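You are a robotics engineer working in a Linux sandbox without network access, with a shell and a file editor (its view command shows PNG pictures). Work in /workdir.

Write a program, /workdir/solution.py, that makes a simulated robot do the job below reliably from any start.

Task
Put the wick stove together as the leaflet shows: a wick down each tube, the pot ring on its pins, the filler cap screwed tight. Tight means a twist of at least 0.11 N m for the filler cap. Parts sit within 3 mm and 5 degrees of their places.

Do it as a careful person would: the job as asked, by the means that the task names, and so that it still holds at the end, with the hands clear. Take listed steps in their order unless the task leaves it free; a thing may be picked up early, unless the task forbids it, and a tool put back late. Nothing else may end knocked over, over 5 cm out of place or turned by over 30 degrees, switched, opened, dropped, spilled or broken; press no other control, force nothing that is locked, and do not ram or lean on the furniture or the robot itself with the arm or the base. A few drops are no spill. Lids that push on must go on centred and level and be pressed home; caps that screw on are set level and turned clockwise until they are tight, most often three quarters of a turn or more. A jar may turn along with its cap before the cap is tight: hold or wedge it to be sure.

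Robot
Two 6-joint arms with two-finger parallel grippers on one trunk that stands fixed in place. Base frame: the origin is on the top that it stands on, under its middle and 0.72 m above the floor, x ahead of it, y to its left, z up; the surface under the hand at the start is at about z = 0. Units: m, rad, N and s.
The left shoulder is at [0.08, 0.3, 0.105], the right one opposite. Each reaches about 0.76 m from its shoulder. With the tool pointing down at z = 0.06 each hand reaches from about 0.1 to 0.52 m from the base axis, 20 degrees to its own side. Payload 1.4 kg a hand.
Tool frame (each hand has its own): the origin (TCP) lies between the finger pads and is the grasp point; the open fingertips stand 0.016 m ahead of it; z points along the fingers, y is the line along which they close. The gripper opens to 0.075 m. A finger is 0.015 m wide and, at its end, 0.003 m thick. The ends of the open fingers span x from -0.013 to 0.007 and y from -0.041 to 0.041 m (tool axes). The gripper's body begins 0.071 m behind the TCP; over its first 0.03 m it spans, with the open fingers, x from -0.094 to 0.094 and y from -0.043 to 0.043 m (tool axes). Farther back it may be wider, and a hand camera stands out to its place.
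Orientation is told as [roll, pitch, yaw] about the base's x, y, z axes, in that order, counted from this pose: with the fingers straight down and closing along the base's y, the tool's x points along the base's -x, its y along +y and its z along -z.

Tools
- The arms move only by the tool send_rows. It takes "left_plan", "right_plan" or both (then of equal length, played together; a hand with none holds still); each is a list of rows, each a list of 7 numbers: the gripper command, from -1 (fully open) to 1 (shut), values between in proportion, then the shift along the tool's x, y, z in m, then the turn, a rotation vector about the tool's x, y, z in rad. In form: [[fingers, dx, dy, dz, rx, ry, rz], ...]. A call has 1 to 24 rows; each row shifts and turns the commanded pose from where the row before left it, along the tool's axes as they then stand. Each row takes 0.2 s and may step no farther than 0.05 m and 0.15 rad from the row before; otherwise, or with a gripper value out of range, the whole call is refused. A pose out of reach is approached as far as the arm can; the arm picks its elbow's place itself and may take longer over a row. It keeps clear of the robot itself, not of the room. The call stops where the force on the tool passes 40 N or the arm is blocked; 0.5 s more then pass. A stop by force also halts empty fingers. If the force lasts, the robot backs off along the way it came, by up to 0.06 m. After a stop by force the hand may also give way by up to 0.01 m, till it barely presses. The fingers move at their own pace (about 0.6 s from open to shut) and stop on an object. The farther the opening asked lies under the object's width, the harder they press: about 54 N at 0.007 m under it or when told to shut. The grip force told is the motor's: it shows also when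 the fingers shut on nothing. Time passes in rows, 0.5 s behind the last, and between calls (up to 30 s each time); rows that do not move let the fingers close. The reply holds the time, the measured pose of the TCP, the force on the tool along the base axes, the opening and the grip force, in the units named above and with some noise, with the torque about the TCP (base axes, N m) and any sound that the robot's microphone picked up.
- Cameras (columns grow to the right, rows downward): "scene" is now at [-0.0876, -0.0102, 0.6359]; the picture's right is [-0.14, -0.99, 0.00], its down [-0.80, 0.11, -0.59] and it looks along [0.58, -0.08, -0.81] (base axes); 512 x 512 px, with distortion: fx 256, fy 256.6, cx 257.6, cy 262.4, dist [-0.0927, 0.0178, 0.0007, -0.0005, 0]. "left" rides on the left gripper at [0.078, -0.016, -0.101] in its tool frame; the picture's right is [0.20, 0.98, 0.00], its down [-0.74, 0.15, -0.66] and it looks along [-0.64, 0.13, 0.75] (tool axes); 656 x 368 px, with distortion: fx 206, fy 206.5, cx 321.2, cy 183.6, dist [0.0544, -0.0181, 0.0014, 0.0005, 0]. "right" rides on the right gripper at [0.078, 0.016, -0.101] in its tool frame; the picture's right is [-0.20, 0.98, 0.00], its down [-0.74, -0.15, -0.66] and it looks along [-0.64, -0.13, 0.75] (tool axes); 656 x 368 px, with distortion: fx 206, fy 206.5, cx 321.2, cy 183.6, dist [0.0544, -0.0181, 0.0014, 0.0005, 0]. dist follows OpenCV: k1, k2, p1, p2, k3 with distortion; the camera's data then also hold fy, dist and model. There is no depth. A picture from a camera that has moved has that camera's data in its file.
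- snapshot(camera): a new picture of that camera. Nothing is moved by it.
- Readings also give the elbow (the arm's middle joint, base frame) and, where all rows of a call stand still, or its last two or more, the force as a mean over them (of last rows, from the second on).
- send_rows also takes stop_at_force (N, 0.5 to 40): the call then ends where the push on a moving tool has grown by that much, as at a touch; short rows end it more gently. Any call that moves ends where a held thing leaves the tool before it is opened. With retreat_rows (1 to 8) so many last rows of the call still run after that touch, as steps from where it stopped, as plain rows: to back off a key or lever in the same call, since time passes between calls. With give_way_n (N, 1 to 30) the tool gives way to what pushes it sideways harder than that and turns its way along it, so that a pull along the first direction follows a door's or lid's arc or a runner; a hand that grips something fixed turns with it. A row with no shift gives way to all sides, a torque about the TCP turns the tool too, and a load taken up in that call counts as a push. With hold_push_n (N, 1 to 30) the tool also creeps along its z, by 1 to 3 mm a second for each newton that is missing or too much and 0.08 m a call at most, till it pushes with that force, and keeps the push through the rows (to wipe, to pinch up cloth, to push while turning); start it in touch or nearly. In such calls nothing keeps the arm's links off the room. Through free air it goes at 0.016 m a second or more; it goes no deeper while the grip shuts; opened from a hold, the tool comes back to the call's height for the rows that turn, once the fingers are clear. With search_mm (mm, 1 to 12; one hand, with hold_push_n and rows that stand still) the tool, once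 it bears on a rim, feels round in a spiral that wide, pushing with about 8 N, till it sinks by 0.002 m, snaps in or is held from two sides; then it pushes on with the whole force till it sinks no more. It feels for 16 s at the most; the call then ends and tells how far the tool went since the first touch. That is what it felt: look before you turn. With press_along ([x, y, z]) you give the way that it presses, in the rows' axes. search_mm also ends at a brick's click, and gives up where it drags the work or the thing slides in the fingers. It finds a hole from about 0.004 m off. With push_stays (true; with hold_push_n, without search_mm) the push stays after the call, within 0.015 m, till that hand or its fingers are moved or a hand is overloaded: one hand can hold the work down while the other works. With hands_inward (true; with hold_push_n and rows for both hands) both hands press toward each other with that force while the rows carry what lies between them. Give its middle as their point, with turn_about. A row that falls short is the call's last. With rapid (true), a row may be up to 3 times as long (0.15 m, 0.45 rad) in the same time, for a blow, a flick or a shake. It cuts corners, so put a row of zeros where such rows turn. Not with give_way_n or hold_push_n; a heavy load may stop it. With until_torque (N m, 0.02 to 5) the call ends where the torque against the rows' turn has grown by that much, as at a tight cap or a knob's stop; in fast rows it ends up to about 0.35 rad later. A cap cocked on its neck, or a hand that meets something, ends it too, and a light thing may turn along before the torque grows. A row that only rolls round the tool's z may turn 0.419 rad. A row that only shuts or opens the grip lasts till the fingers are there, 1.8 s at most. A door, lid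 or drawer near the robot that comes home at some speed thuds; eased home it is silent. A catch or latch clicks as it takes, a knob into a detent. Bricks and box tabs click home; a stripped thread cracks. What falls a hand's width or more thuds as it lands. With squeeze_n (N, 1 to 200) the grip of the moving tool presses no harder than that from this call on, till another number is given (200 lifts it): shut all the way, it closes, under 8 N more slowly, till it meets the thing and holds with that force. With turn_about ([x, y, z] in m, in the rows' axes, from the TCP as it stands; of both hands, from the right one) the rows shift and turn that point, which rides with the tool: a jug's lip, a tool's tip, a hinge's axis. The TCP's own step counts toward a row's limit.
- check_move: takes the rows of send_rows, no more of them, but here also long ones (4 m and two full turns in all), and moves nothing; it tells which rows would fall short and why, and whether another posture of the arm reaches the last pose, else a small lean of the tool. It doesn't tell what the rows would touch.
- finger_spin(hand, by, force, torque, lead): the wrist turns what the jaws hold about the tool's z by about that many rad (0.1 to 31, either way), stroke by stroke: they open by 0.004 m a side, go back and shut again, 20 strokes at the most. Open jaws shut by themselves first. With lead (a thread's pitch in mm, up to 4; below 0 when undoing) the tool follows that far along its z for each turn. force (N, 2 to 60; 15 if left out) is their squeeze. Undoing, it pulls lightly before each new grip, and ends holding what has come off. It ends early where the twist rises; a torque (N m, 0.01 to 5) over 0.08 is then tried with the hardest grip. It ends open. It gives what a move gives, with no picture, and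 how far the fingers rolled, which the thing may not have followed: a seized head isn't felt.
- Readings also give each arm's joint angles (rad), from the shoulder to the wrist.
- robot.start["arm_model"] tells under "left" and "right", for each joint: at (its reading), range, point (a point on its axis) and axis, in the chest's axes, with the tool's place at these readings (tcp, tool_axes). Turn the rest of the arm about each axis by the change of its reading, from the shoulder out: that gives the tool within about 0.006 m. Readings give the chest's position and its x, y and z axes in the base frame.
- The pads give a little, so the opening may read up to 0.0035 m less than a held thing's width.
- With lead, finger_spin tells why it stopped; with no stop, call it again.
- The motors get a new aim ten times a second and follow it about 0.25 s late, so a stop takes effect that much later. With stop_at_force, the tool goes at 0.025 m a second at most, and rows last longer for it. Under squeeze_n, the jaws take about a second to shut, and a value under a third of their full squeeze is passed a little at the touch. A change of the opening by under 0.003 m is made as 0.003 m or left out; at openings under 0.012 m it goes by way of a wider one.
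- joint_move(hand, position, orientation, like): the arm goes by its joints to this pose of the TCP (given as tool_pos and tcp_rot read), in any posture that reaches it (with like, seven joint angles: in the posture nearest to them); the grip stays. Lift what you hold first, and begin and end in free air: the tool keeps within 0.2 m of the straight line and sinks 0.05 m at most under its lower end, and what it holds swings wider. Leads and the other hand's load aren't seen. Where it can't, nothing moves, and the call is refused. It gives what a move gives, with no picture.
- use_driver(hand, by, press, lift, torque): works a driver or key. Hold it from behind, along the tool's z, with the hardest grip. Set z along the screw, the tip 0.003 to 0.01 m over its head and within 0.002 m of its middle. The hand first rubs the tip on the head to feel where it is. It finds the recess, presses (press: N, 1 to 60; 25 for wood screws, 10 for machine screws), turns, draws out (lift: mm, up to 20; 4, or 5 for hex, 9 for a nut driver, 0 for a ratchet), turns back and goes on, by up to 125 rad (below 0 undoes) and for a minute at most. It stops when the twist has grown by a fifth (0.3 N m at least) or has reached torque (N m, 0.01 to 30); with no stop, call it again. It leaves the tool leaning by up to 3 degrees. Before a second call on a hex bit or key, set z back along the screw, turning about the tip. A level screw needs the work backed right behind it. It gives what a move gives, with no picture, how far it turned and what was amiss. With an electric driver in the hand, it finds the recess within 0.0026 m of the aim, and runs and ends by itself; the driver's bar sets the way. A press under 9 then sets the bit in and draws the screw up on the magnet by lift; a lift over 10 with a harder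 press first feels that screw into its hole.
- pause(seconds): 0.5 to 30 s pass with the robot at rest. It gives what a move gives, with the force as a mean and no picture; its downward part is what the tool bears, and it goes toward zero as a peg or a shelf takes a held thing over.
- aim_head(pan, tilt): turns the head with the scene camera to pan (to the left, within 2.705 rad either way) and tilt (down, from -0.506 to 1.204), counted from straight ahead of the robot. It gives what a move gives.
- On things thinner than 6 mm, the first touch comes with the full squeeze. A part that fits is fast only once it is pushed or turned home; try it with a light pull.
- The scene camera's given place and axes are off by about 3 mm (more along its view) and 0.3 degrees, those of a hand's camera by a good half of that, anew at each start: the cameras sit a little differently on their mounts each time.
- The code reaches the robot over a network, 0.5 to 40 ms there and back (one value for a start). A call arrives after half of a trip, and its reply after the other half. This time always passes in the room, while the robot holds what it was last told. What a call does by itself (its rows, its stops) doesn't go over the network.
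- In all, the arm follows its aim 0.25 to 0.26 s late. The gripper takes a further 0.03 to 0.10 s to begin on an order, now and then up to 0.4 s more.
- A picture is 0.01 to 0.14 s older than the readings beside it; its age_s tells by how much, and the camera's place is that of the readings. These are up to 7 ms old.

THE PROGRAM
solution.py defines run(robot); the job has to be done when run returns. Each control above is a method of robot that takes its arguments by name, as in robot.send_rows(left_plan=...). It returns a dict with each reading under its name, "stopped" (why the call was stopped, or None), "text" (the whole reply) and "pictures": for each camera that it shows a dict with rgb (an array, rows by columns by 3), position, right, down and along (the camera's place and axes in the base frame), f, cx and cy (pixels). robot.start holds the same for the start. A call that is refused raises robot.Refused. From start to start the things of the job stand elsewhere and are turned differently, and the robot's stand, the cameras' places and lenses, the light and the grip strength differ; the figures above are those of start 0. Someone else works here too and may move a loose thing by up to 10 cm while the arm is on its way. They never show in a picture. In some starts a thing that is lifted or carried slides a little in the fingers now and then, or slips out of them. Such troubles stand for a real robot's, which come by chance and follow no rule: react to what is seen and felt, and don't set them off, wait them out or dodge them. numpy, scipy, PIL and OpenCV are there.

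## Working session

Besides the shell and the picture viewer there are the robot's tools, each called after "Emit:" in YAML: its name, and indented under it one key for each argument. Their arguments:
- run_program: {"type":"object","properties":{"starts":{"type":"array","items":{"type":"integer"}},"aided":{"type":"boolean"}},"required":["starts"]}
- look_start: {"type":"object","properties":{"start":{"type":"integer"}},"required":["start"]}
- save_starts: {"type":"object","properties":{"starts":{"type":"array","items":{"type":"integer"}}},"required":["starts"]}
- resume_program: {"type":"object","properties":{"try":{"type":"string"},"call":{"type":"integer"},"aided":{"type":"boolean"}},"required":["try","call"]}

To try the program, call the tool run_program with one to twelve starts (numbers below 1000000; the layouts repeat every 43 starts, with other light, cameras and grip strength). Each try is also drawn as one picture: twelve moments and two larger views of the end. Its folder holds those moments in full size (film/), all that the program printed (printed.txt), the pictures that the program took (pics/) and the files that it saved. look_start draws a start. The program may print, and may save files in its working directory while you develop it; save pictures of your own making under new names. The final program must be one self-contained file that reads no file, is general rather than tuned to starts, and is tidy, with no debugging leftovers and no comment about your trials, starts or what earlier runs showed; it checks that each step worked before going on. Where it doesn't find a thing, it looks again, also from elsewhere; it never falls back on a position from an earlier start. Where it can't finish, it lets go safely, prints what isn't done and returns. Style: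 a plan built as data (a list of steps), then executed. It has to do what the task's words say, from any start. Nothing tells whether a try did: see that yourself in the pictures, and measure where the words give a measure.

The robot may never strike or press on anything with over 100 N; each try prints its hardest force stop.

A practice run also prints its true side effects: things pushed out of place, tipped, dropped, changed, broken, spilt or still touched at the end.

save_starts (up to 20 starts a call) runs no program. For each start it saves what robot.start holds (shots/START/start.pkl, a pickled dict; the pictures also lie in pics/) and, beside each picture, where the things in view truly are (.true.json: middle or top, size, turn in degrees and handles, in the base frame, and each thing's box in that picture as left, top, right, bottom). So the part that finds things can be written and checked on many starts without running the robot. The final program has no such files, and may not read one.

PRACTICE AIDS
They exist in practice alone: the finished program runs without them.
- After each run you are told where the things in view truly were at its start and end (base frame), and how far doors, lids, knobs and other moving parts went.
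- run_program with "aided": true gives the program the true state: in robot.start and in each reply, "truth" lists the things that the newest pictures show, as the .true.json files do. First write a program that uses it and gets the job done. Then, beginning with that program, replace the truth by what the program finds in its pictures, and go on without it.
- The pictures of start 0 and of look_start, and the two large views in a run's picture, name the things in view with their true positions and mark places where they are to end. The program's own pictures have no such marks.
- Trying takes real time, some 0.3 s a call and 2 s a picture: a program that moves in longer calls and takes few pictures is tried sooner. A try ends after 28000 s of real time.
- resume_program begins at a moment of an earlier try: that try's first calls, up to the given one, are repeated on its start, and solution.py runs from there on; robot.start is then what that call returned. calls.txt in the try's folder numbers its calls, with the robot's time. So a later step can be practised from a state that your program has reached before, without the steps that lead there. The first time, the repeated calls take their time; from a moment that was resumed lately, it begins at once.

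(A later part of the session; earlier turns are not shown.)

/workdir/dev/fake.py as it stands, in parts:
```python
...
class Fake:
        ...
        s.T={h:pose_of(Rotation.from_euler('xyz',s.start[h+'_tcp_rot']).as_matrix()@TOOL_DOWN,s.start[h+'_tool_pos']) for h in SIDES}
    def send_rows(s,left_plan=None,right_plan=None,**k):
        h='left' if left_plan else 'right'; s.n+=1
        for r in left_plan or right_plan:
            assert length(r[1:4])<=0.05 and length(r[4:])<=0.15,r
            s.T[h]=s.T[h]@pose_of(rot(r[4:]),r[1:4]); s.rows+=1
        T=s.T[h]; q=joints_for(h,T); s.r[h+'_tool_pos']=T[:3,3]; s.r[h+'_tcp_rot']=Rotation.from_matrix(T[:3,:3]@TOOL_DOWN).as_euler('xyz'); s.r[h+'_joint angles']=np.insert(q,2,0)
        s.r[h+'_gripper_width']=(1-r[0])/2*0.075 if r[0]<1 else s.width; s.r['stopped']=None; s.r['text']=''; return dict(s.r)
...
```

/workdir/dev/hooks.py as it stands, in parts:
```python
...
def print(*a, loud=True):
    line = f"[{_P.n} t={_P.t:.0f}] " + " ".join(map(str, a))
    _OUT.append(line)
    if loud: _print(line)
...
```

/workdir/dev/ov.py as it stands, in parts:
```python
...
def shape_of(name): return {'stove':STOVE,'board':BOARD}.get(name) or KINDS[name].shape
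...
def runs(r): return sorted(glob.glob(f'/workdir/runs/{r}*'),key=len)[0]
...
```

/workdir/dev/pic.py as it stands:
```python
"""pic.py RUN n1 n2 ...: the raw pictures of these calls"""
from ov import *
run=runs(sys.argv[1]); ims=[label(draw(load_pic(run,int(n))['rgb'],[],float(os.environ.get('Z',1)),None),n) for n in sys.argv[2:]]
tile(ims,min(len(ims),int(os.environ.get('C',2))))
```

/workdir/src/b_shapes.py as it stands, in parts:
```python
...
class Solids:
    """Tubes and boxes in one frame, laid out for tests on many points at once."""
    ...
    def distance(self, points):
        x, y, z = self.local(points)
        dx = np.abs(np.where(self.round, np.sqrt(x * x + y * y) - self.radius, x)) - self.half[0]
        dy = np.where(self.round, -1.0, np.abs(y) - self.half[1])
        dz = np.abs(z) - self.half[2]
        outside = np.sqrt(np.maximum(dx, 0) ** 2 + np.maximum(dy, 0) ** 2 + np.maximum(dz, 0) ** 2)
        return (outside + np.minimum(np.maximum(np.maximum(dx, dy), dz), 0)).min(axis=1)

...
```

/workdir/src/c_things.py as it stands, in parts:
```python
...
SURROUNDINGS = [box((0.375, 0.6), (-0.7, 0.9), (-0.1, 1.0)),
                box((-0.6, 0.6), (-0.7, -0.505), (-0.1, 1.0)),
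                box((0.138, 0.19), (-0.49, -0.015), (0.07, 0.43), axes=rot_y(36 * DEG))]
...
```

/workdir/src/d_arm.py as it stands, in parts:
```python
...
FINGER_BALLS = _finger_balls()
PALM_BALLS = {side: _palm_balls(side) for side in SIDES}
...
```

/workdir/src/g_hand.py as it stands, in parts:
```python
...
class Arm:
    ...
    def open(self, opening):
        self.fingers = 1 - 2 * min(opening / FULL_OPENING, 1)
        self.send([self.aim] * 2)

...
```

```bash
cd /workdir; awk '/> start_thread/,/setback: the filler/' runs/023_start4/trace.txt | grep -vE "board|^\S+ \S+ <|off_seat" | sed -E 's/ +/ /g; s/send_rows //; s/stopped in row ([0-9]+).*/STOP \1/' | cut -c1-170 | tail -62
```

```text
[442 t=717] right rows=3 p=[ 0.3285 -0.0576 0.0909] F=[0.7, -1.1, 4.4] T=[-0.02, 0.09, 0.01] w=0.0291 g=27.3 
[443 t=723] right rows=22 p=[ 0.3276 -0.0558 0.0838] F=[-0.4, -2.6, 2.8] T=[-0.13, 0.16, 0.1] w=0.0291 g=27.4 {'until_torque': 0.154} 
[443 t=723] > let_go right
[444 t=724] right rows=2 p=[ 0.3287 -0.0589 0.0824] F=[-0.6, -1.2, -0.3] T=[-0.01, -0.02, -0.03] w=0.0461 g=0.0 
[445 t=726] right rows=6 p=[ 0.3276 -0.0565 0.1203] F=[-0.4, 0.4, -1.0] T=[0.03, -0.02, -0.01] w=0.0461 g=0.0 
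[445 t=726] > screw_tight filler cap filler cap
[445 t=726] > park left
[446 t=726] see right stove: True 0.66/126 0.69/127 moved 1.6mm 0.3deg
[446 t=726] see right filler cap: True 0.91/50 0.93/50 moved 0.9mm 0.4deg | err [ 0.6 1.3 -0.3] tilt 0/0 z [0.078, 0.095]
[447 t=728] right rows=2 p=[ 0.3276 -0.0564 0.1204] F=[0.5, -1.5, -1.1] T=[-0.02, -0.03, -0.01] w=0.0461 g=0.1 
[448 t=729] right rows=3 p=[ 0.3274 -0.0562 0.1351] F=[-0.2, -0.7, -0.5] T=[0.0, -0.04, 0.0] w=0.0461 g=0.0 
[449 t=735] right rows=24 p=[ 0.3316 -0.0623 0.144 ] F=[-0.3, 0.1, 0.7] T=[-0.04, 0.03, 0.02] w=0.0461 g=0.1 
[450 t=735] see right stove: True 0.73/223 0.74/223 moved 1.0mm 0.3deg
[450 t=735] see right filler cap: True 0.85/51 0.86/51 moved 0.1mm 0.1deg | err [ 0.6 1.3 -0.2] tilt 0/0 z [0.078, 0.095]
[451 t=736] right rows=4 p=[ 0.3295 -0.0616 0.1264] F=[0.6, -0.5, 1.0] T=[-0.04, 0.03, 0.01] w=0.0461 g=0.0 
[452 t=736] see right stove: True 0.72/203 0.72/203 moved 0.5mm 0.1deg
[452 t=736] see right filler cap: True 0.86/50 0.87/50 moved 0.1mm 0.1deg | err [ 0.6 1.3 -0.1] tilt 0/0 z [0.078, 0.095]
[453 t=738] right rows=5 p=[ 0.3311 -0.059 0.0956] F=[0.3, 0.4, 0.3] T=[-0.07, 0.01, -0.06] w=0.0461 g=0.1 
[454 t=739] right rows=3 p=[ 0.3297 -0.06 0.0939] F=[0.8, -0.3, 0.0] T=[0.01, 0.03, 0.0] w=0.0461 g=0.0 
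[455 t=740] right rows=3 p=[ 0.3295 -0.0599 0.094 ] F=[-0.2, 0.4, -1.3] T=[-0.03, 0.02, -0.02] w=0.0461 g=0.1 
[456 t=742] right rows=3 p=[ 0.3294 -0.0603 0.0947] F=[-0.6, 0.2, -1.2] T=[-0.01, -0.04, 0.0] w=0.0461 g=0.1 
[457 t=743] right rows=4 p=[ 0.3293 -0.06 0.0952] F=[-0.8, -0.9, -0.3] T=[0.13, -0.41, 0.01] w=0.0294 g=57.9 {'squeeze_n': 200} 
[458 t=744] right rows=3 p=[ 0.3294 -0.0602 0.0951] F=[0.5, -0.2, 2.1] T=[0.01, -0.12, 0.06] w=0.0294 g=58.5 
[459 t=749] right rows=20 p=[ 0.3243 -0.0593 0.0861] F=[0.7, -0.5, 0.0] T=[0.55, -0.17, 0.1] w=0.0294 g=58.2 {'until_torque': 0.154} STOP 17
[460 t=750] right rows=3 p=[ 0.3242 -0.0591 0.086 ] F=[-2.0, -4.5, -0.5] T=[1.12, -0.89, 0.4] w=0.0294 g=57.9 
[460 t=750] twist on the cap: 0.46 N m
[460 t=750] > let_go right
[461 t=751] right rows=2 p=[ 0.3248 -0.0665 0.0872] F=[0.6, -4.9, 1.9] T=[0.66, 0.04, 0.09] w=0.0461 g=0.1 
[462 t=753] right rows=6 p=[ 0.3257 -0.0607 0.128 ] F=[-0.2, -1.9, -0.7] T=[0.0, -0.03, -0.01] w=0.0464 g=0.0 
[462 t=753] > confirm filler cap filler cap
[463 t=753] see left stove: True 0.83/55 0.85/55 moved 0.9mm 0.1deg
[463 t=753] see left filler cap: None moved 0.0mm 0.0deg
[464 t=753] see right stove: True 0.78/223 0.79/223 moved 1.5mm 0.2deg
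[464 t=753] see right filler cap: True 0.81/51 0.86/51 moved 4.4mm 0.5deg | err [ 0.6 1.4 -0.4] tilt 1/0 z [0.078, 0.095]
[464 t=753] > find 
[464 t=753] candidate filler cap: ev 0 wit 0 at [ 0.326 -0.044 0.085] tilt 1 looks 0
[465 t=759] right rows=19 p=[ 0.3909 -0.0592 0.1799] F=[-2.0, 0.4, -0.6] T=[-0.04, -0.05, 0.0] w=0.0464 g=0.1 
[466 t=759] see right stove: True 0.85/154 0.86/152 moved 0.7mm 0.1deg
[466 t=759] candidate filler cap: ev 24 wit 1 at [ 0.326 -0.045 0.084] tilt 2 looks 1
[467 t=763] right rows=11 p=[ 0.4011 -0.0538 0.2158] F=[1.9, -0.1, 0.1] T=[-0.02, -0.04, 0.05] w=0.0464 g=0.0 
[468 t=763] see right stove: True 0.81/66 0.83/66 moved 0.7mm 0.2deg
[468 t=763] candidate filler cap: ev 42 wit 2 at [ 0.326 -0.045 0.084] tilt 3 looks 2
[468 t=763] > park right
[469 t=766] right rows=14 p=[ 0.3512 -0.2975 0.2125] F=[-0.1, -0.1, 0.8] T=[0.02, -0.01, 0.0] w=0.0464 g=0.0 
[469 t=766] > park left
[469 t=766] the stove is put together
[469 t=766] left errors [ 4.4 1.2 -0.9] [ 0.1 -1.2 0. ] [-0.37 0.42 0.45 0.29 -1.34 -1.98] cam [ 0.0776 -0.0145 -0.0988]
[469 t=766] right errors [-16.7 0.3 2.6] [-0.2 -0.6 0. ] [ 0.14 0.04 0.57 -4.85 0.57 -0.9 ] cam [ 0.0769 0.0161 -0.1029]
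[469 t=766] stove [0. 0. 0.] [0. 0. 0.]
[469 t=766] wick [33. 21. 50.1] [ 0.1 -0.4 0. ]
[469 t=766] wick [-1.8 38.9 50. ] [ 0.1 -0. -0. ]
[469 t=766] wick [-34.9 18.2 49.8] [-0.1 -0.3 -0. ]
[469 t=766] wick [-33.3 -20.9 49.3] [-0.1 0. 0. ]
[469 t=766] wick [ 1.3 -38.8 49.9] [-0.4 0. -0. ]
[469 t=766] wick [ 34.2 -18. 49.2] [ 0.1 0. -0. ]
[469 t=766] inner sleeve [ 1. -0.7 90.7] [-0.1 -0.5 -0. ]
[469 t=766] flame spreader [ 0.9 -0.2 159.3] [-0. 1.1 -0. ]
[469 t=766] wind shield [ 0.9 -0.3 90.9] [-0. -0. -0.]
[469 t=766] outer sleeve [ 0.5 0.2 91.1] [-0.2 -0.6 -0. ]
[469 t=766] pot ring [ 0.5 0.6 180.5] [-0. 0. -0.1]
[469 t=766] filler cap [ 5.1 -128.1 60.9] [-2.9 -1.1 -0.1]
[469 t=766] finished; cpu 199
```

```bash
cd /workdir/dev; cat > clr.py <<'E'
from ov import *
run=runs(sys.argv[1]); L=pickle.load(open(run+'/log.pkl','rb')); n=int(sys.argv[2]); dz=float(sys.argv[3]); side=sys.argv[4]
l=[l for l in L if l['n']==n][-1]; b=l['balls']; h=len(b)//2; b=(b[:h] if side=='left' else b[h:])+[0,0,dz,0]
nf=2*len(FINGER_BALLS)
for name,f in l['all']+[('sur',dict(l['all'])['board'])]:
    sol=SURROUNDINGS if name=='sur' else shape_of(name).solids
    for i,s in enumerate(sol):
        d=Solids([(f,[s])]).distance(b[:,:3])-b[:,3]; k=d.argmin()
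        if d[k]<0.022: print(name,i,round(d[k]*1000,1),'ball',k-nf,b[k].round(3))
print('palm',len(PALM_BALLS['left']), 'stove',dict(l['all'])['stove'][:3,3])
E
python3 clr.py 023_start4 464 -0.042 right; python3 pic.py 023_start4 463 464 450 452; ls ../runs/023_start4/film
```

```text
stove 0 19.5 ball -102 [ 0.312 -0.027  0.081  0.002]
stove 5 18.6 ball -102 [ 0.312 -0.027  0.081  0.002]
stove 6 7.9 ball -102 [ 0.312 -0.027  0.081  0.002]
stove 7 10.4 ball -102 [ 0.312 -0.027  0.081  0.002]
board 4 15.4 ball 30 [ 0.058 -0.286  0.066  0.05 ]
pot ring 0 9.5 ball 3 [ 0.309 -0.019  0.21   0.013]
filler cap 0 5.3 ball -102 [ 0.312 -0.027  0.081  0.002]
filler cap 1 9.9 ball -102 [ 0.312 -0.027  0.081  0.002]
palm 30 stove [0.3206 0.0828 0.0148]
00_0s.png
01_28s.png
02_53s.png
03_128s.png
04_162s.png
05_209s.png
06_265s.png
07_334s.png
08_420s.png
09_555s.png
10_643s.png
11_766s.png
```

View /workdir/view/a.png

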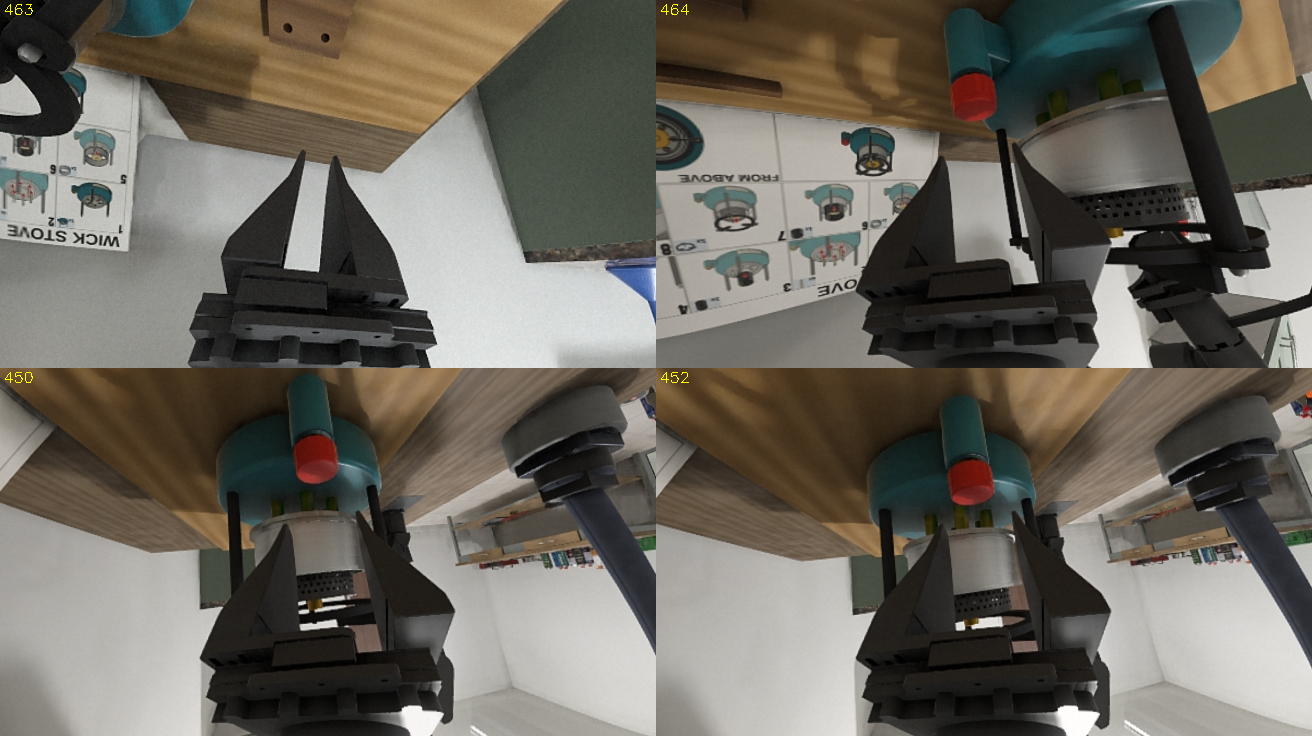

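```bash
cd /workdir; wc -l src/*.py dev/*.py; ls runs | tail -30
```

```text
   111 src/a_geometry.py
   168 src/b_shapes.py
    81 src/c_things.py
   116 src/d_arm.py
   151 src/e_vision.py
   112 src/f_belief.py
   161 src/g_hand.py
   106 src/h_bench.py
   226 src/i_planning.py
   201 src/j_finding.py
   337 src/k_skills.py
    16 src/l_plan.py
   129 src/m_run.py
    23 dev/aid.py
    78 dev/ba.py
    67 dev/base0.py
    42 dev/cal1.py
    27 dev/cal2.py
    29 dev/cal3.py
    32 dev/cal4.py
    42 dev/cap.py
    10 dev/clr.py
    97 dev/core0.py
    35 dev/dims.py
    36 dev/e1.py
   184 dev/e2.py
   205 dev/e3.py
     6 dev/ed.py
    38 dev/exp.py
    50 dev/fake.py
    39 dev/fing.py
    89 dev/hooks.py
    15 dev/kin0.py
     9 dev/leaf.py
    19 dev/lib.py
    15 dev/ml.py
    15 dev/mont.py
    28 dev/ov.py
     6 dev/pat.py
     4 dev/pic.py
    37 dev/replay.py
     3 dev/skip.py
    34 dev/survey.py
    16 dev/sv.py
    16 dev/t.py
    41 dev/t1.py
    24 dev/t2.py
    37 dev/t3.py
    12 dev/t4.py
    22 dev/t5.py
    34 dev/var.py
    47 dev/vis0.py
  3478 total
016_start3
017_start3
017_start5
018_start3
019_start3
019_start8
020_start1
020_start12
020_start16
020_start36
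020_start39
020_start6
021_start12
021_start5
022_start0
022_start1
022_start16
022_start27
022_start5
022_start6
023_start1
023_start14
023_start16
023_start18
023_start19
023_start27
023_start34
023_start36
023_start4
023_start6
```

```bash
cd /workdir; cat src/a_* src/b_* src/c_*
```

```text
from collections import namedtuple
from functools import cached_property

import cv2
import numpy as np
from scipy.linalg import block_diag
from scipy.spatial.transform import Rotation

# ======================================================================================
# Geometry. A pose is a 4 x 4 matrix; lengths are in m, angles in rad.
# ======================================================================================

UP = np.array([0.0, 0.0, 1.0])
DEG = np.pi / 180
RANDOM = np.random.default_rng(0)


def rot(vector):
    return cv2.Rodrigues(np.asarray(vector, float))[0]


def rot_vector(matrix):
    return Rotation.from_matrix(matrix).as_rotvec()


def rot_x(angle):
    return rot([angle, 0, 0])


def rot_y(angle):
    return rot([0, angle, 0])


def rot_z(angle):
    return rot([0, 0, angle])


def pose_of(axes=None, place=(0, 0, 0)):
    pose = np.eye(4)
    if axes is not None:
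        pose[:3, :3] = axes
    pose[:3, 3] = place
    return pose


def inverse(pose):
    return pose_of(pose[:3, :3].T, -pose[:3, :3].T @ pose[:3, 3])


def carry(pose, points):
    return np.asarray(points, float) @ pose[:3, :3].T + pose[:3, 3]


def shifted(pose, by):
    return pose_of(pose[:3, :3], pose[:3, 3] + by)


def turned(pose, vector, about=None):
    """The pose turned by a rotation vector (outer axes) about a point, or its own origin."""
    about = pose[:3, 3] if about is None else np.asarray(about, float)
    turn = rot(vector)
    return pose_of(turn @ pose[:3, :3], about + turn @ (pose[:3, 3] - about))


def nudged(pose, step, about=None):
    """The pose shifted by step[:3] and turned by step[3:6], in the outer axes."""
    return shifted(turned(pose, step[3:6], about), step[:3])


def gap(start, end):
    """The step that nudges one pose onto another."""
    return np.r_[end[:3, 3] - start[:3, 3], rot_vector(end[:3, :3] @ start[:3, :3].T)]


def lever(offset):
    """Takes a small step about one point to the same step about a point that far from it."""
    matrix = np.eye(6)
    matrix[:3, 3:] = np.cross(np.eye(3), offset).T
    return matrix


def length(vector):
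    return float(np.linalg.norm(vector))


def unit(vectors):
    vectors = np.asarray(vectors, float)
    return vectors / np.maximum(np.linalg.norm(vectors, axis=-1, keepdims=True), 1e-12)


def heading(angle):
    angle = np.asarray(angle, float)
    return np.stack([np.cos(angle), np.sin(angle), np.zeros_like(angle)], -1)


def wrapped(angle, period=2 * np.pi):
    return (angle + period / 2) % period - period / 2


def swing(start, end):
    """The shortest rotation vector that takes one direction to another."""
    axis = np.cross(start, end)
    return unit(axis) * np.arctan2(length(axis), np.dot(start, end))


def tilt_of(pose):
    return float(np.arccos(np.clip(pose[2, 2], -1, 1)))


def yaw_of(pose):
    return float(np.arctan2(pose[1, 0], pose[0, 0]))
# ======================================================================================
# Shapes. Everything is made of tubes and boxes, which give both the edges that a camera
# should see and the room that the arms have to leave.
# ======================================================================================

# How the inside of an edge looks against what lies beside it.
NONE, DARK, TEAL, RED, BRASS, HOLE, PALE, GREY, WOOD, STEEL, ANY, CORD = range(-1, 11)
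TOP, BOTTOM, BOTH, NEITHER = (1,), (-1,), (1, -1), ()

Solid = namedtuple("Solid", "pose half radius outline face ends")
Edges = namedtuple("Edges", "points along outward looks")


def tube(inner, outer, low, high, outline=NONE, face=NONE, ends=BOTH, at=(0, 0)):
    radius = (inner + outer) / 2 if inner else 0.0
    return Solid(pose_of(None, [at[0], at[1], (low + high) / 2]),
                 (outer - radius, outer, (high - low) / 2), radius, outline, face, ends)


def box(xs, ys, zs, outline=NONE, face=NONE, ends=BOTH, axes=np.eye(3)):
    low, high = np.array([xs, ys, zs], float).T
    return Solid(pose_of(axes, axes @ (low + high) / 2), (high - low) / 2, np.nan, outline, face, ends)


class Solids:
    """Tubes and boxes in one frame, laid out for tests on many points at once."""

    def __init__(self, placed):
        pairs = [(pose @ solid.pose, solid) for pose, solids in placed for solid in solids]
        poses = np.array([pose for pose, _ in pairs])
        self.axes = poses[:, :3, :3].transpose(1, 2, 0).reshape(3, -1)
        self.origin = np.einsum("mji,mj->im", poses[:, :3, :3], poses[:, :3, 3]).ravel()
        self.half = np.array([solid.half for _, solid in pairs]).T
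        self.radius = np.array([solid.radius for _, solid in pairs])
        self.round = ~np.isnan(self.radius)

    def local(self, points):
        return np.split(points @ self.axes - self.origin, 3, axis=-1)

    def distance(self, points):
        x, y, z = self.local(points)
        dx = np.abs(np.where(self.round, np.sqrt(x * x + y * y) - self.radius, x)) - self.half[0]
        dy = np.where(self.round, -1.0, np.abs(y) - self.half[1])
        dz = np.abs(z) - self.half[2]
        outside = np.sqrt(np.maximum(dx, 0) ** 2 + np.maximum(dy, 0) ** 2 + np.maximum(dz, 0) ** 2)
        return (outside + np.minimum(np.maximum(np.maximum(dx, dy), dz), 0)).min(axis=1)

    def entry(self, eye, points, slack=0.0007):
        """The share of the way from the eye to each point at which a solid is met; inf if none is."""
        start = self.local(eye)
        way = [np.where(np.abs(end - begin) < 1e-9, 1e-9, end - begin) for begin, end in zip(start, self.local(points))]
        near, far = 0.0, 1.0
        for begin, step, half in zip(start, way, (np.where(self.round, self.half[1], self.half[0]), *self.half[1:])):
            middle, reach = -begin / step, (half - slack) / np.abs(step)
            near, far = np.maximum(near, middle - reach), np.minimum(far, middle + reach)
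        square = way[0] ** 2 + way[1] ** 2
        middle = -(start[0] * way[0] + start[1] * way[1]) / square
        miss = start[0] ** 2 + start[1] ** 2 - middle ** 2 * square
        outer = np.where(self.round, self.half[1] - slack, 9.0)
        bore = np.where(self.radius > 0, self.radius - self.half[0] + slack, 0.0)
        outer, bore = (np.sqrt(np.maximum(radius ** 2 - miss, 0) / square) for radius in (outer, bore))
        near, far = np.maximum(near, middle - outer), np.minimum(far, middle + outer)
        near = np.where(np.abs(near - middle) < bore, middle + bore, near)
        return np.where(near < far, near, np.inf).min(axis=1)

    def hide(self, eye, points, fringe):
        """Which points are out of an eye's sight, or within a fringe round the outline of something before them."""
        well_before = 1 - 8 * fringe / np.linalg.norm(points - eye, axis=1)
        return (self.entry(eye, points) < 1) | (self.entry(eye, points, -fringe) < well_before)


def balls_hide(balls, eye, points):
    way, to_ball = points - eye, balls[:, :3] - eye
    square = (way ** 2).sum(axis=1)[:, None]
    dot = way @ to_ball.T
    share = np.clip(dot / square, 0, 1)
    return ((to_ball ** 2).sum(axis=1) - 2 * share * dot + share ** 2 * square < balls[:, 3] ** 2).any(axis=1)


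def spaced(span, spacing, least=1):
    count = max(least, round(span / spacing))
    return (np.arange(count) + 0.5) * span / count, span / count


def walls_of(solid):
    """A tube's walls: their radius, and 1 for the outer one or -1 for the inner one."""
    return [(solid.half[1], 1)] + ([(solid.radius - solid.half[0], -1)] if solid.radius else [])


def borders_of(solid, spacing):
    """Runs of points where two faces meet: points, steps along, both normals, the first face's look."""
    half = np.array(solid.half)
    if np.isnan(solid.radius):
        x, y, z = np.eye(3)
        for wall, run in ((x, y), (y, -x), (-x, -y), (-y, x)):
            for first, way, face in [(end * z, run, solid.face) for end in solid.ends] + [(run, z, NONE)]:
                places, step = spaced(2 * np.abs(way) @ half, spacing)
                yield (first + wall - way) * half + places[:, None] * way, step * way, first, wall, face
        return
    for radius, side in walls_of(solid):
        places, step = spaced(2 * np.pi * radius, spacing, 10)
        out = heading(places / radius)
        for end in solid.ends:
            yield radius * out + end * half[2] * UP, step * np.cross(UP, out), end * UP, side * out, solid.face


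class Shape:
    """A rigid thing's form. Its z is its upright axis; folds tells how often it repeats about it."""

    def __init__(self, solids, folds=0, spacing=0.004):
        self.solids, self.folds = solids, folds
        self.body = Solids([(np.eye(4), solids)])
        borders, flanks = [], []
        for solid in solids:
            if solid.outline == NONE and solid.face == NONE:
                continue
            for points, *vectors, face in borders_of(solid, spacing):
                vectors = [np.broadcast_to(vector, points.shape) @ solid.pose[:3, :3].T for vector in vectors]
                borders.append(np.c_[(carry(solid.pose, points), *vectors, np.tile([face, solid.outline], (len(points), 1)))])
            if not np.isnan(solid.radius):
                places, step = spaced(2 * solid.half[2], spacing)
                flanks += [(*(solid.pose[:3, 3] + (z - solid.half[2]) * UP), solid.half[1], side, step, solid.outline)
                           for z in places for side in (1, -1)]
        self.borders, self.flanks = np.vstack(borders), np.array(flanks).reshape(-1, 7)

    @cached_property
    def hull(self):
        """Points on the edges of all its solids."""
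        return np.vstack([carry(solid.pose, run[0]) for solid in self.solids
                          for run in borders_of(solid._replace(ends=BOTH), 0.014)])

    @cached_property
    def middle(self):
        return np.array([0, 0, (self.hull[:, 2].min() + self.hull[:, 2].max()) / 2])

    @cached_property
    def size(self):
        return np.linalg.norm(self.hull - self.middle, axis=1).max()

    def edges(self, eye):
        """The edges that show to an eye, all in the shape's own frame."""
        points, along, first, second, (face, outline) = *np.split(self.borders[:, :12], 4, axis=1), self.borders[:, 12:].T
        sees_first, sees_second = (((eye - points) * normal).sum(axis=1) > 0 for normal in (first, second))
        looks = np.where(sees_first & (face != NONE), face, np.where(sees_first != sees_second, outline, NONE))
        centres, (radius, side, step, flank_looks) = self.flanks[:, :3], self.flanks[:, 3:].T
        dx, dy = (eye - centres)[:, :2].T
        out = heading(np.arctan2(dy, dx) + side * np.arccos(np.minimum(radius / np.hypot(dx, dy), 1)))
        looks = np.r_[looks, np.where(np.hypot(dx, dy) > radius, flank_looks, NONE)].astype(int)
        points, seen = np.r_[points, centres + radius[:, None] * out], looks != NONE
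        seen[seen] = self.body.entry(eye, points[seen]) > 1
        return Edges(points[seen], np.r_[along, step[:, None] * UP][seen],
                     np.r_[np.where(sees_first[:, None], second, first), out][seen], looks[seen])


class Outline:
    """The dark outline of something that is always seen from the same side, as chains of corners."""

    def __init__(self, chains):
        runs = []
        for corners in chains:
            for start, end in zip(corners, corners[1:]):
                places, step = spaced(length(end - start), 0.0015)
                points = start + places[:, None] * unit(end - start)
                runs.append(np.c_[points, np.tile(step * unit(end - start), (len(points), 1)), points - corners.mean(axis=0)])
        self.runs = np.vstack(runs)

    def edges(self, _):
        return Edges(*np.split(self.runs, 3, axis=1), np.full(len(self.runs), DARK))
# ======================================================================================
# The things of the job, each in its own frame with the origin under its middle.
# ======================================================================================

PLATE_TOP, PIN_SHOULDER, NECK_TOP = 0.0912, 0.1802, 0.0675
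TUBE_PLACES = 0.039 * heading(np.arange(30, 360, 60) * DEG)
POST_BEARINGS = np.array([90, -30, -150]) * DEG
POST_PLACES = 0.09 * heading(POST_BEARINGS)
NECK_PLACE = np.array([0.0, -0.1276, 0.0])

STOVE = Shape([tube(0, 0.1016, 0.0058, 0.047, TEAL),
               tube(0, 0.045, 0.047, 0.0858),
               tube(0, 0.0708, 0.0858, PLATE_TOP, GREY),
               tube(0, 0.0242, 0.09, 0.0989, face=ANY, ends=TOP),
               tube(0.0535, 0.0615, 0.09, 0.097),
               box((-0.012, 0.012), (-0.125, -0.1), (0.02, 0.046)),
               tube(0, 0.0145, 0.025, 0.061, TEAL, ends=NEITHER, at=NECK_PLACE),
               tube(0.0065, 0.0104, 0.061, NECK_TOP, BRASS, BRASS, TOP, NECK_PLACE)]
              + [tube(0, 0.0063, 0.089, PLATE_TOP + 0.0002, face=HOLE, ends=TOP, at=place) for place in TUBE_PLACES]
              + [tube(0, 0.0058, 0.047, PIN_SHOULDER, DARK, ends=TOP, at=place) for place in POST_PLACES]
              + [tube(0, 0.003, PIN_SHOULDER + 0.003, 0.191, ANY, ends=NEITHER, at=place) for place in POST_PLACES], folds=1)

# The board's origin is the middle of its top. The table, the walls and the leaflet go with it.
BOARD_TOP, BOARD_HALF, BLOCK_TOP = 0.015, np.array([0.165, 0.44]), 0.028
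STOVE_ON_BOARD = np.array([-0.045, 0.01, 0.0])
WICK_HOLES = np.array([(x, y, 0.0) for x in (-0.06, -0.02, 0.02) for y in (0.225, 0.185)])
BOARD = Shape([box((-0.165, 0.165), (-0.44, 0.44), (-0.08, 0), face=WOOD, ends=TOP),
               box((-0.08, 0.04), (0.165, 0.245), (0, BLOCK_TOP), DARK, ends=TOP)]
              + [box((x - 0.006, x + 0.006), (-0.386, -0.226), (0, 0.012)) for x in (0.015, 0.105)]
              + [box((-0.43, 0.37), (-0.5, 0.46), (-0.08, -BOARD_TOP))], folds=1, spacing=0.008)
SURROUNDINGS = [box((0.375, 0.6), (-0.7, 0.9), (-0.1, 1.0)),
                box((-0.6, 0.6), (-0.7, -0.505), (-0.1, 1.0)),
                box((0.138, 0.19), (-0.49, -0.015), (0.07, 0.43), axes=rot_y(36 * DEG))]
ROBOT_STAND = [tube(0, 0.05, 0, 0.7)] + [solid for y in (0.3, -0.3) for solid in (
    tube(0, 0.045, 0, 0.065, at=(0.06, y)), box((0.02, 0.1), (y - 0.1, y + 0.1), (0, 0.012)))]

WICK = Shape([tube(0, 0.0039, 0.001, 0.058, CORD)], spacing=0.002)
INNER_SLEEVE = Shape([tube(0.0267, 0.0293, 0, 0.0754, STEEL, PALE)])
OUTER_SLEEVE = Shape([tube(0.048, 0.0508, 0, 0.0802, STEEL, PALE)])
SHIELD = Shape([tube(0.0639, 0.0671, 0, 0.055, NONE, PALE)])
SPREADER = Shape([tube(0, 0.0257, 0, 0.0055, BRASS, ends=BOTTOM),
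                  tube(0, 0.031, 0.0055, 0.0092, BRASS),
                  tube(0, 0.0085, 0.0092, 0.0247, ANY, ends=TOP)], spacing=0.003)
CAP = Shape([tube(0, 0.0149, 0, 0.017, RED), tube(0, 0.011, -0.0001, 0, face=DARK, ends=BOTTOM)], spacing=0.002)
POT_RING = Shape([tube(0.068, 0.082, 0, 0.007, DARK)]
                 + [tube(0.0045, 0.0097, 0, 0.007, DARK, at=place) for place in POST_PLACES]
                 + [box((0.0264, 0.0797), (-0.0026, 0.0026), (0.007, 0.0238), DARK, axes=rot_z(bearing))
                    for bearing in POST_BEARINGS], folds=3)

# A grip closes along the part's y on a point, which lies `ahead` of the TCP toward the fingertips.
# The hand may lean by any of the leans; spin turns the whole grip about the part's axis.
Grip = namedtuple("Grip", "point width opening leans ahead spin cost", defaults=(0.008, 0.0, 0.0))
FROM_ABOVE = np.arange(-20, 61, 10) * DEG
ALL_ROUND = np.r_[FROM_ABOVE, np.arange(80, 330, 20) * DEG]


def wall_grips(shape):
    wall = shape.solids[0]
    return [Grip((0, side * wall.radius, 2 * wall.half[2] - 0.011), 2 * wall.half[0], 0.018, FROM_ABOVE, 0.004)
            for side in (1, -1)]


def tipped(tilt, count, span=2 * np.pi):
    return [rot_z(yaw) @ rot_y(tilt * DEG) for yaw in np.linspace(0, span, count, endpoint=False)]


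# A kind of part: how it looks, how it is gripped and with what force, and the ways that it may rest.
Kind = namedtuple("Kind", "shape grips squeeze rests")
KINDS = {
    "wick": Kind(WICK, [Grip((0, 0, 0.052), 0.0078, 0.02, FROM_ABOVE), Grip((0, 0, 0.05), 0.0078, 0.02, ALL_ROUND, 0.0155, cost=1)],
                 20, tipped(90, 14, np.pi)),
    "inner sleeve": Kind(INNER_SLEEVE, [Grip((0, 0, 0.062), 0.0586, 0.075, ALL_ROUND)], 25, tipped(0, 1) + tipped(90, 10, np.pi)),
    "flame spreader": Kind(SPREADER, [Grip((0, 0, 0.02), 0.018, 0.034, FROM_ABOVE, 0.011)], 30,
                           tipped(0, 1) + tipped(30, 6) + tipped(150, 6)),
    "wind shield": Kind(SHIELD, wall_grips(SHIELD), 50, tipped(0, 1) + tipped(11, 6)),
    "outer sleeve": Kind(OUTER_SLEEVE, wall_grips(OUTER_SLEEVE), 50, tipped(0, 1) + tipped(14, 6) + tipped(90, 10, np.pi)),
    "pot ring": Kind(POT_RING, [Grip((side * 0.04, 0, 0.015), 0.0052, 0.02, FROM_ABOVE, 0.004, spin)
                                for side, spin in ((1, np.pi / 2), (-1, -np.pi / 2))], 50, tipped(0, 10, 2 * np.pi / 3)),
    "filler cap": Kind(CAP, [Grip((0, 0, 0.011), 0.03, 0.046, ALL_ROUND, 0.011), Grip((0, 0, 0.007), 0.03, 0.046, ALL_ROUND, 0.011, cost=1)], 30,
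                       tipped(0, 1) + tipped(180, 1) + tipped(40, 6) + tipped(90, 8)),
}
```

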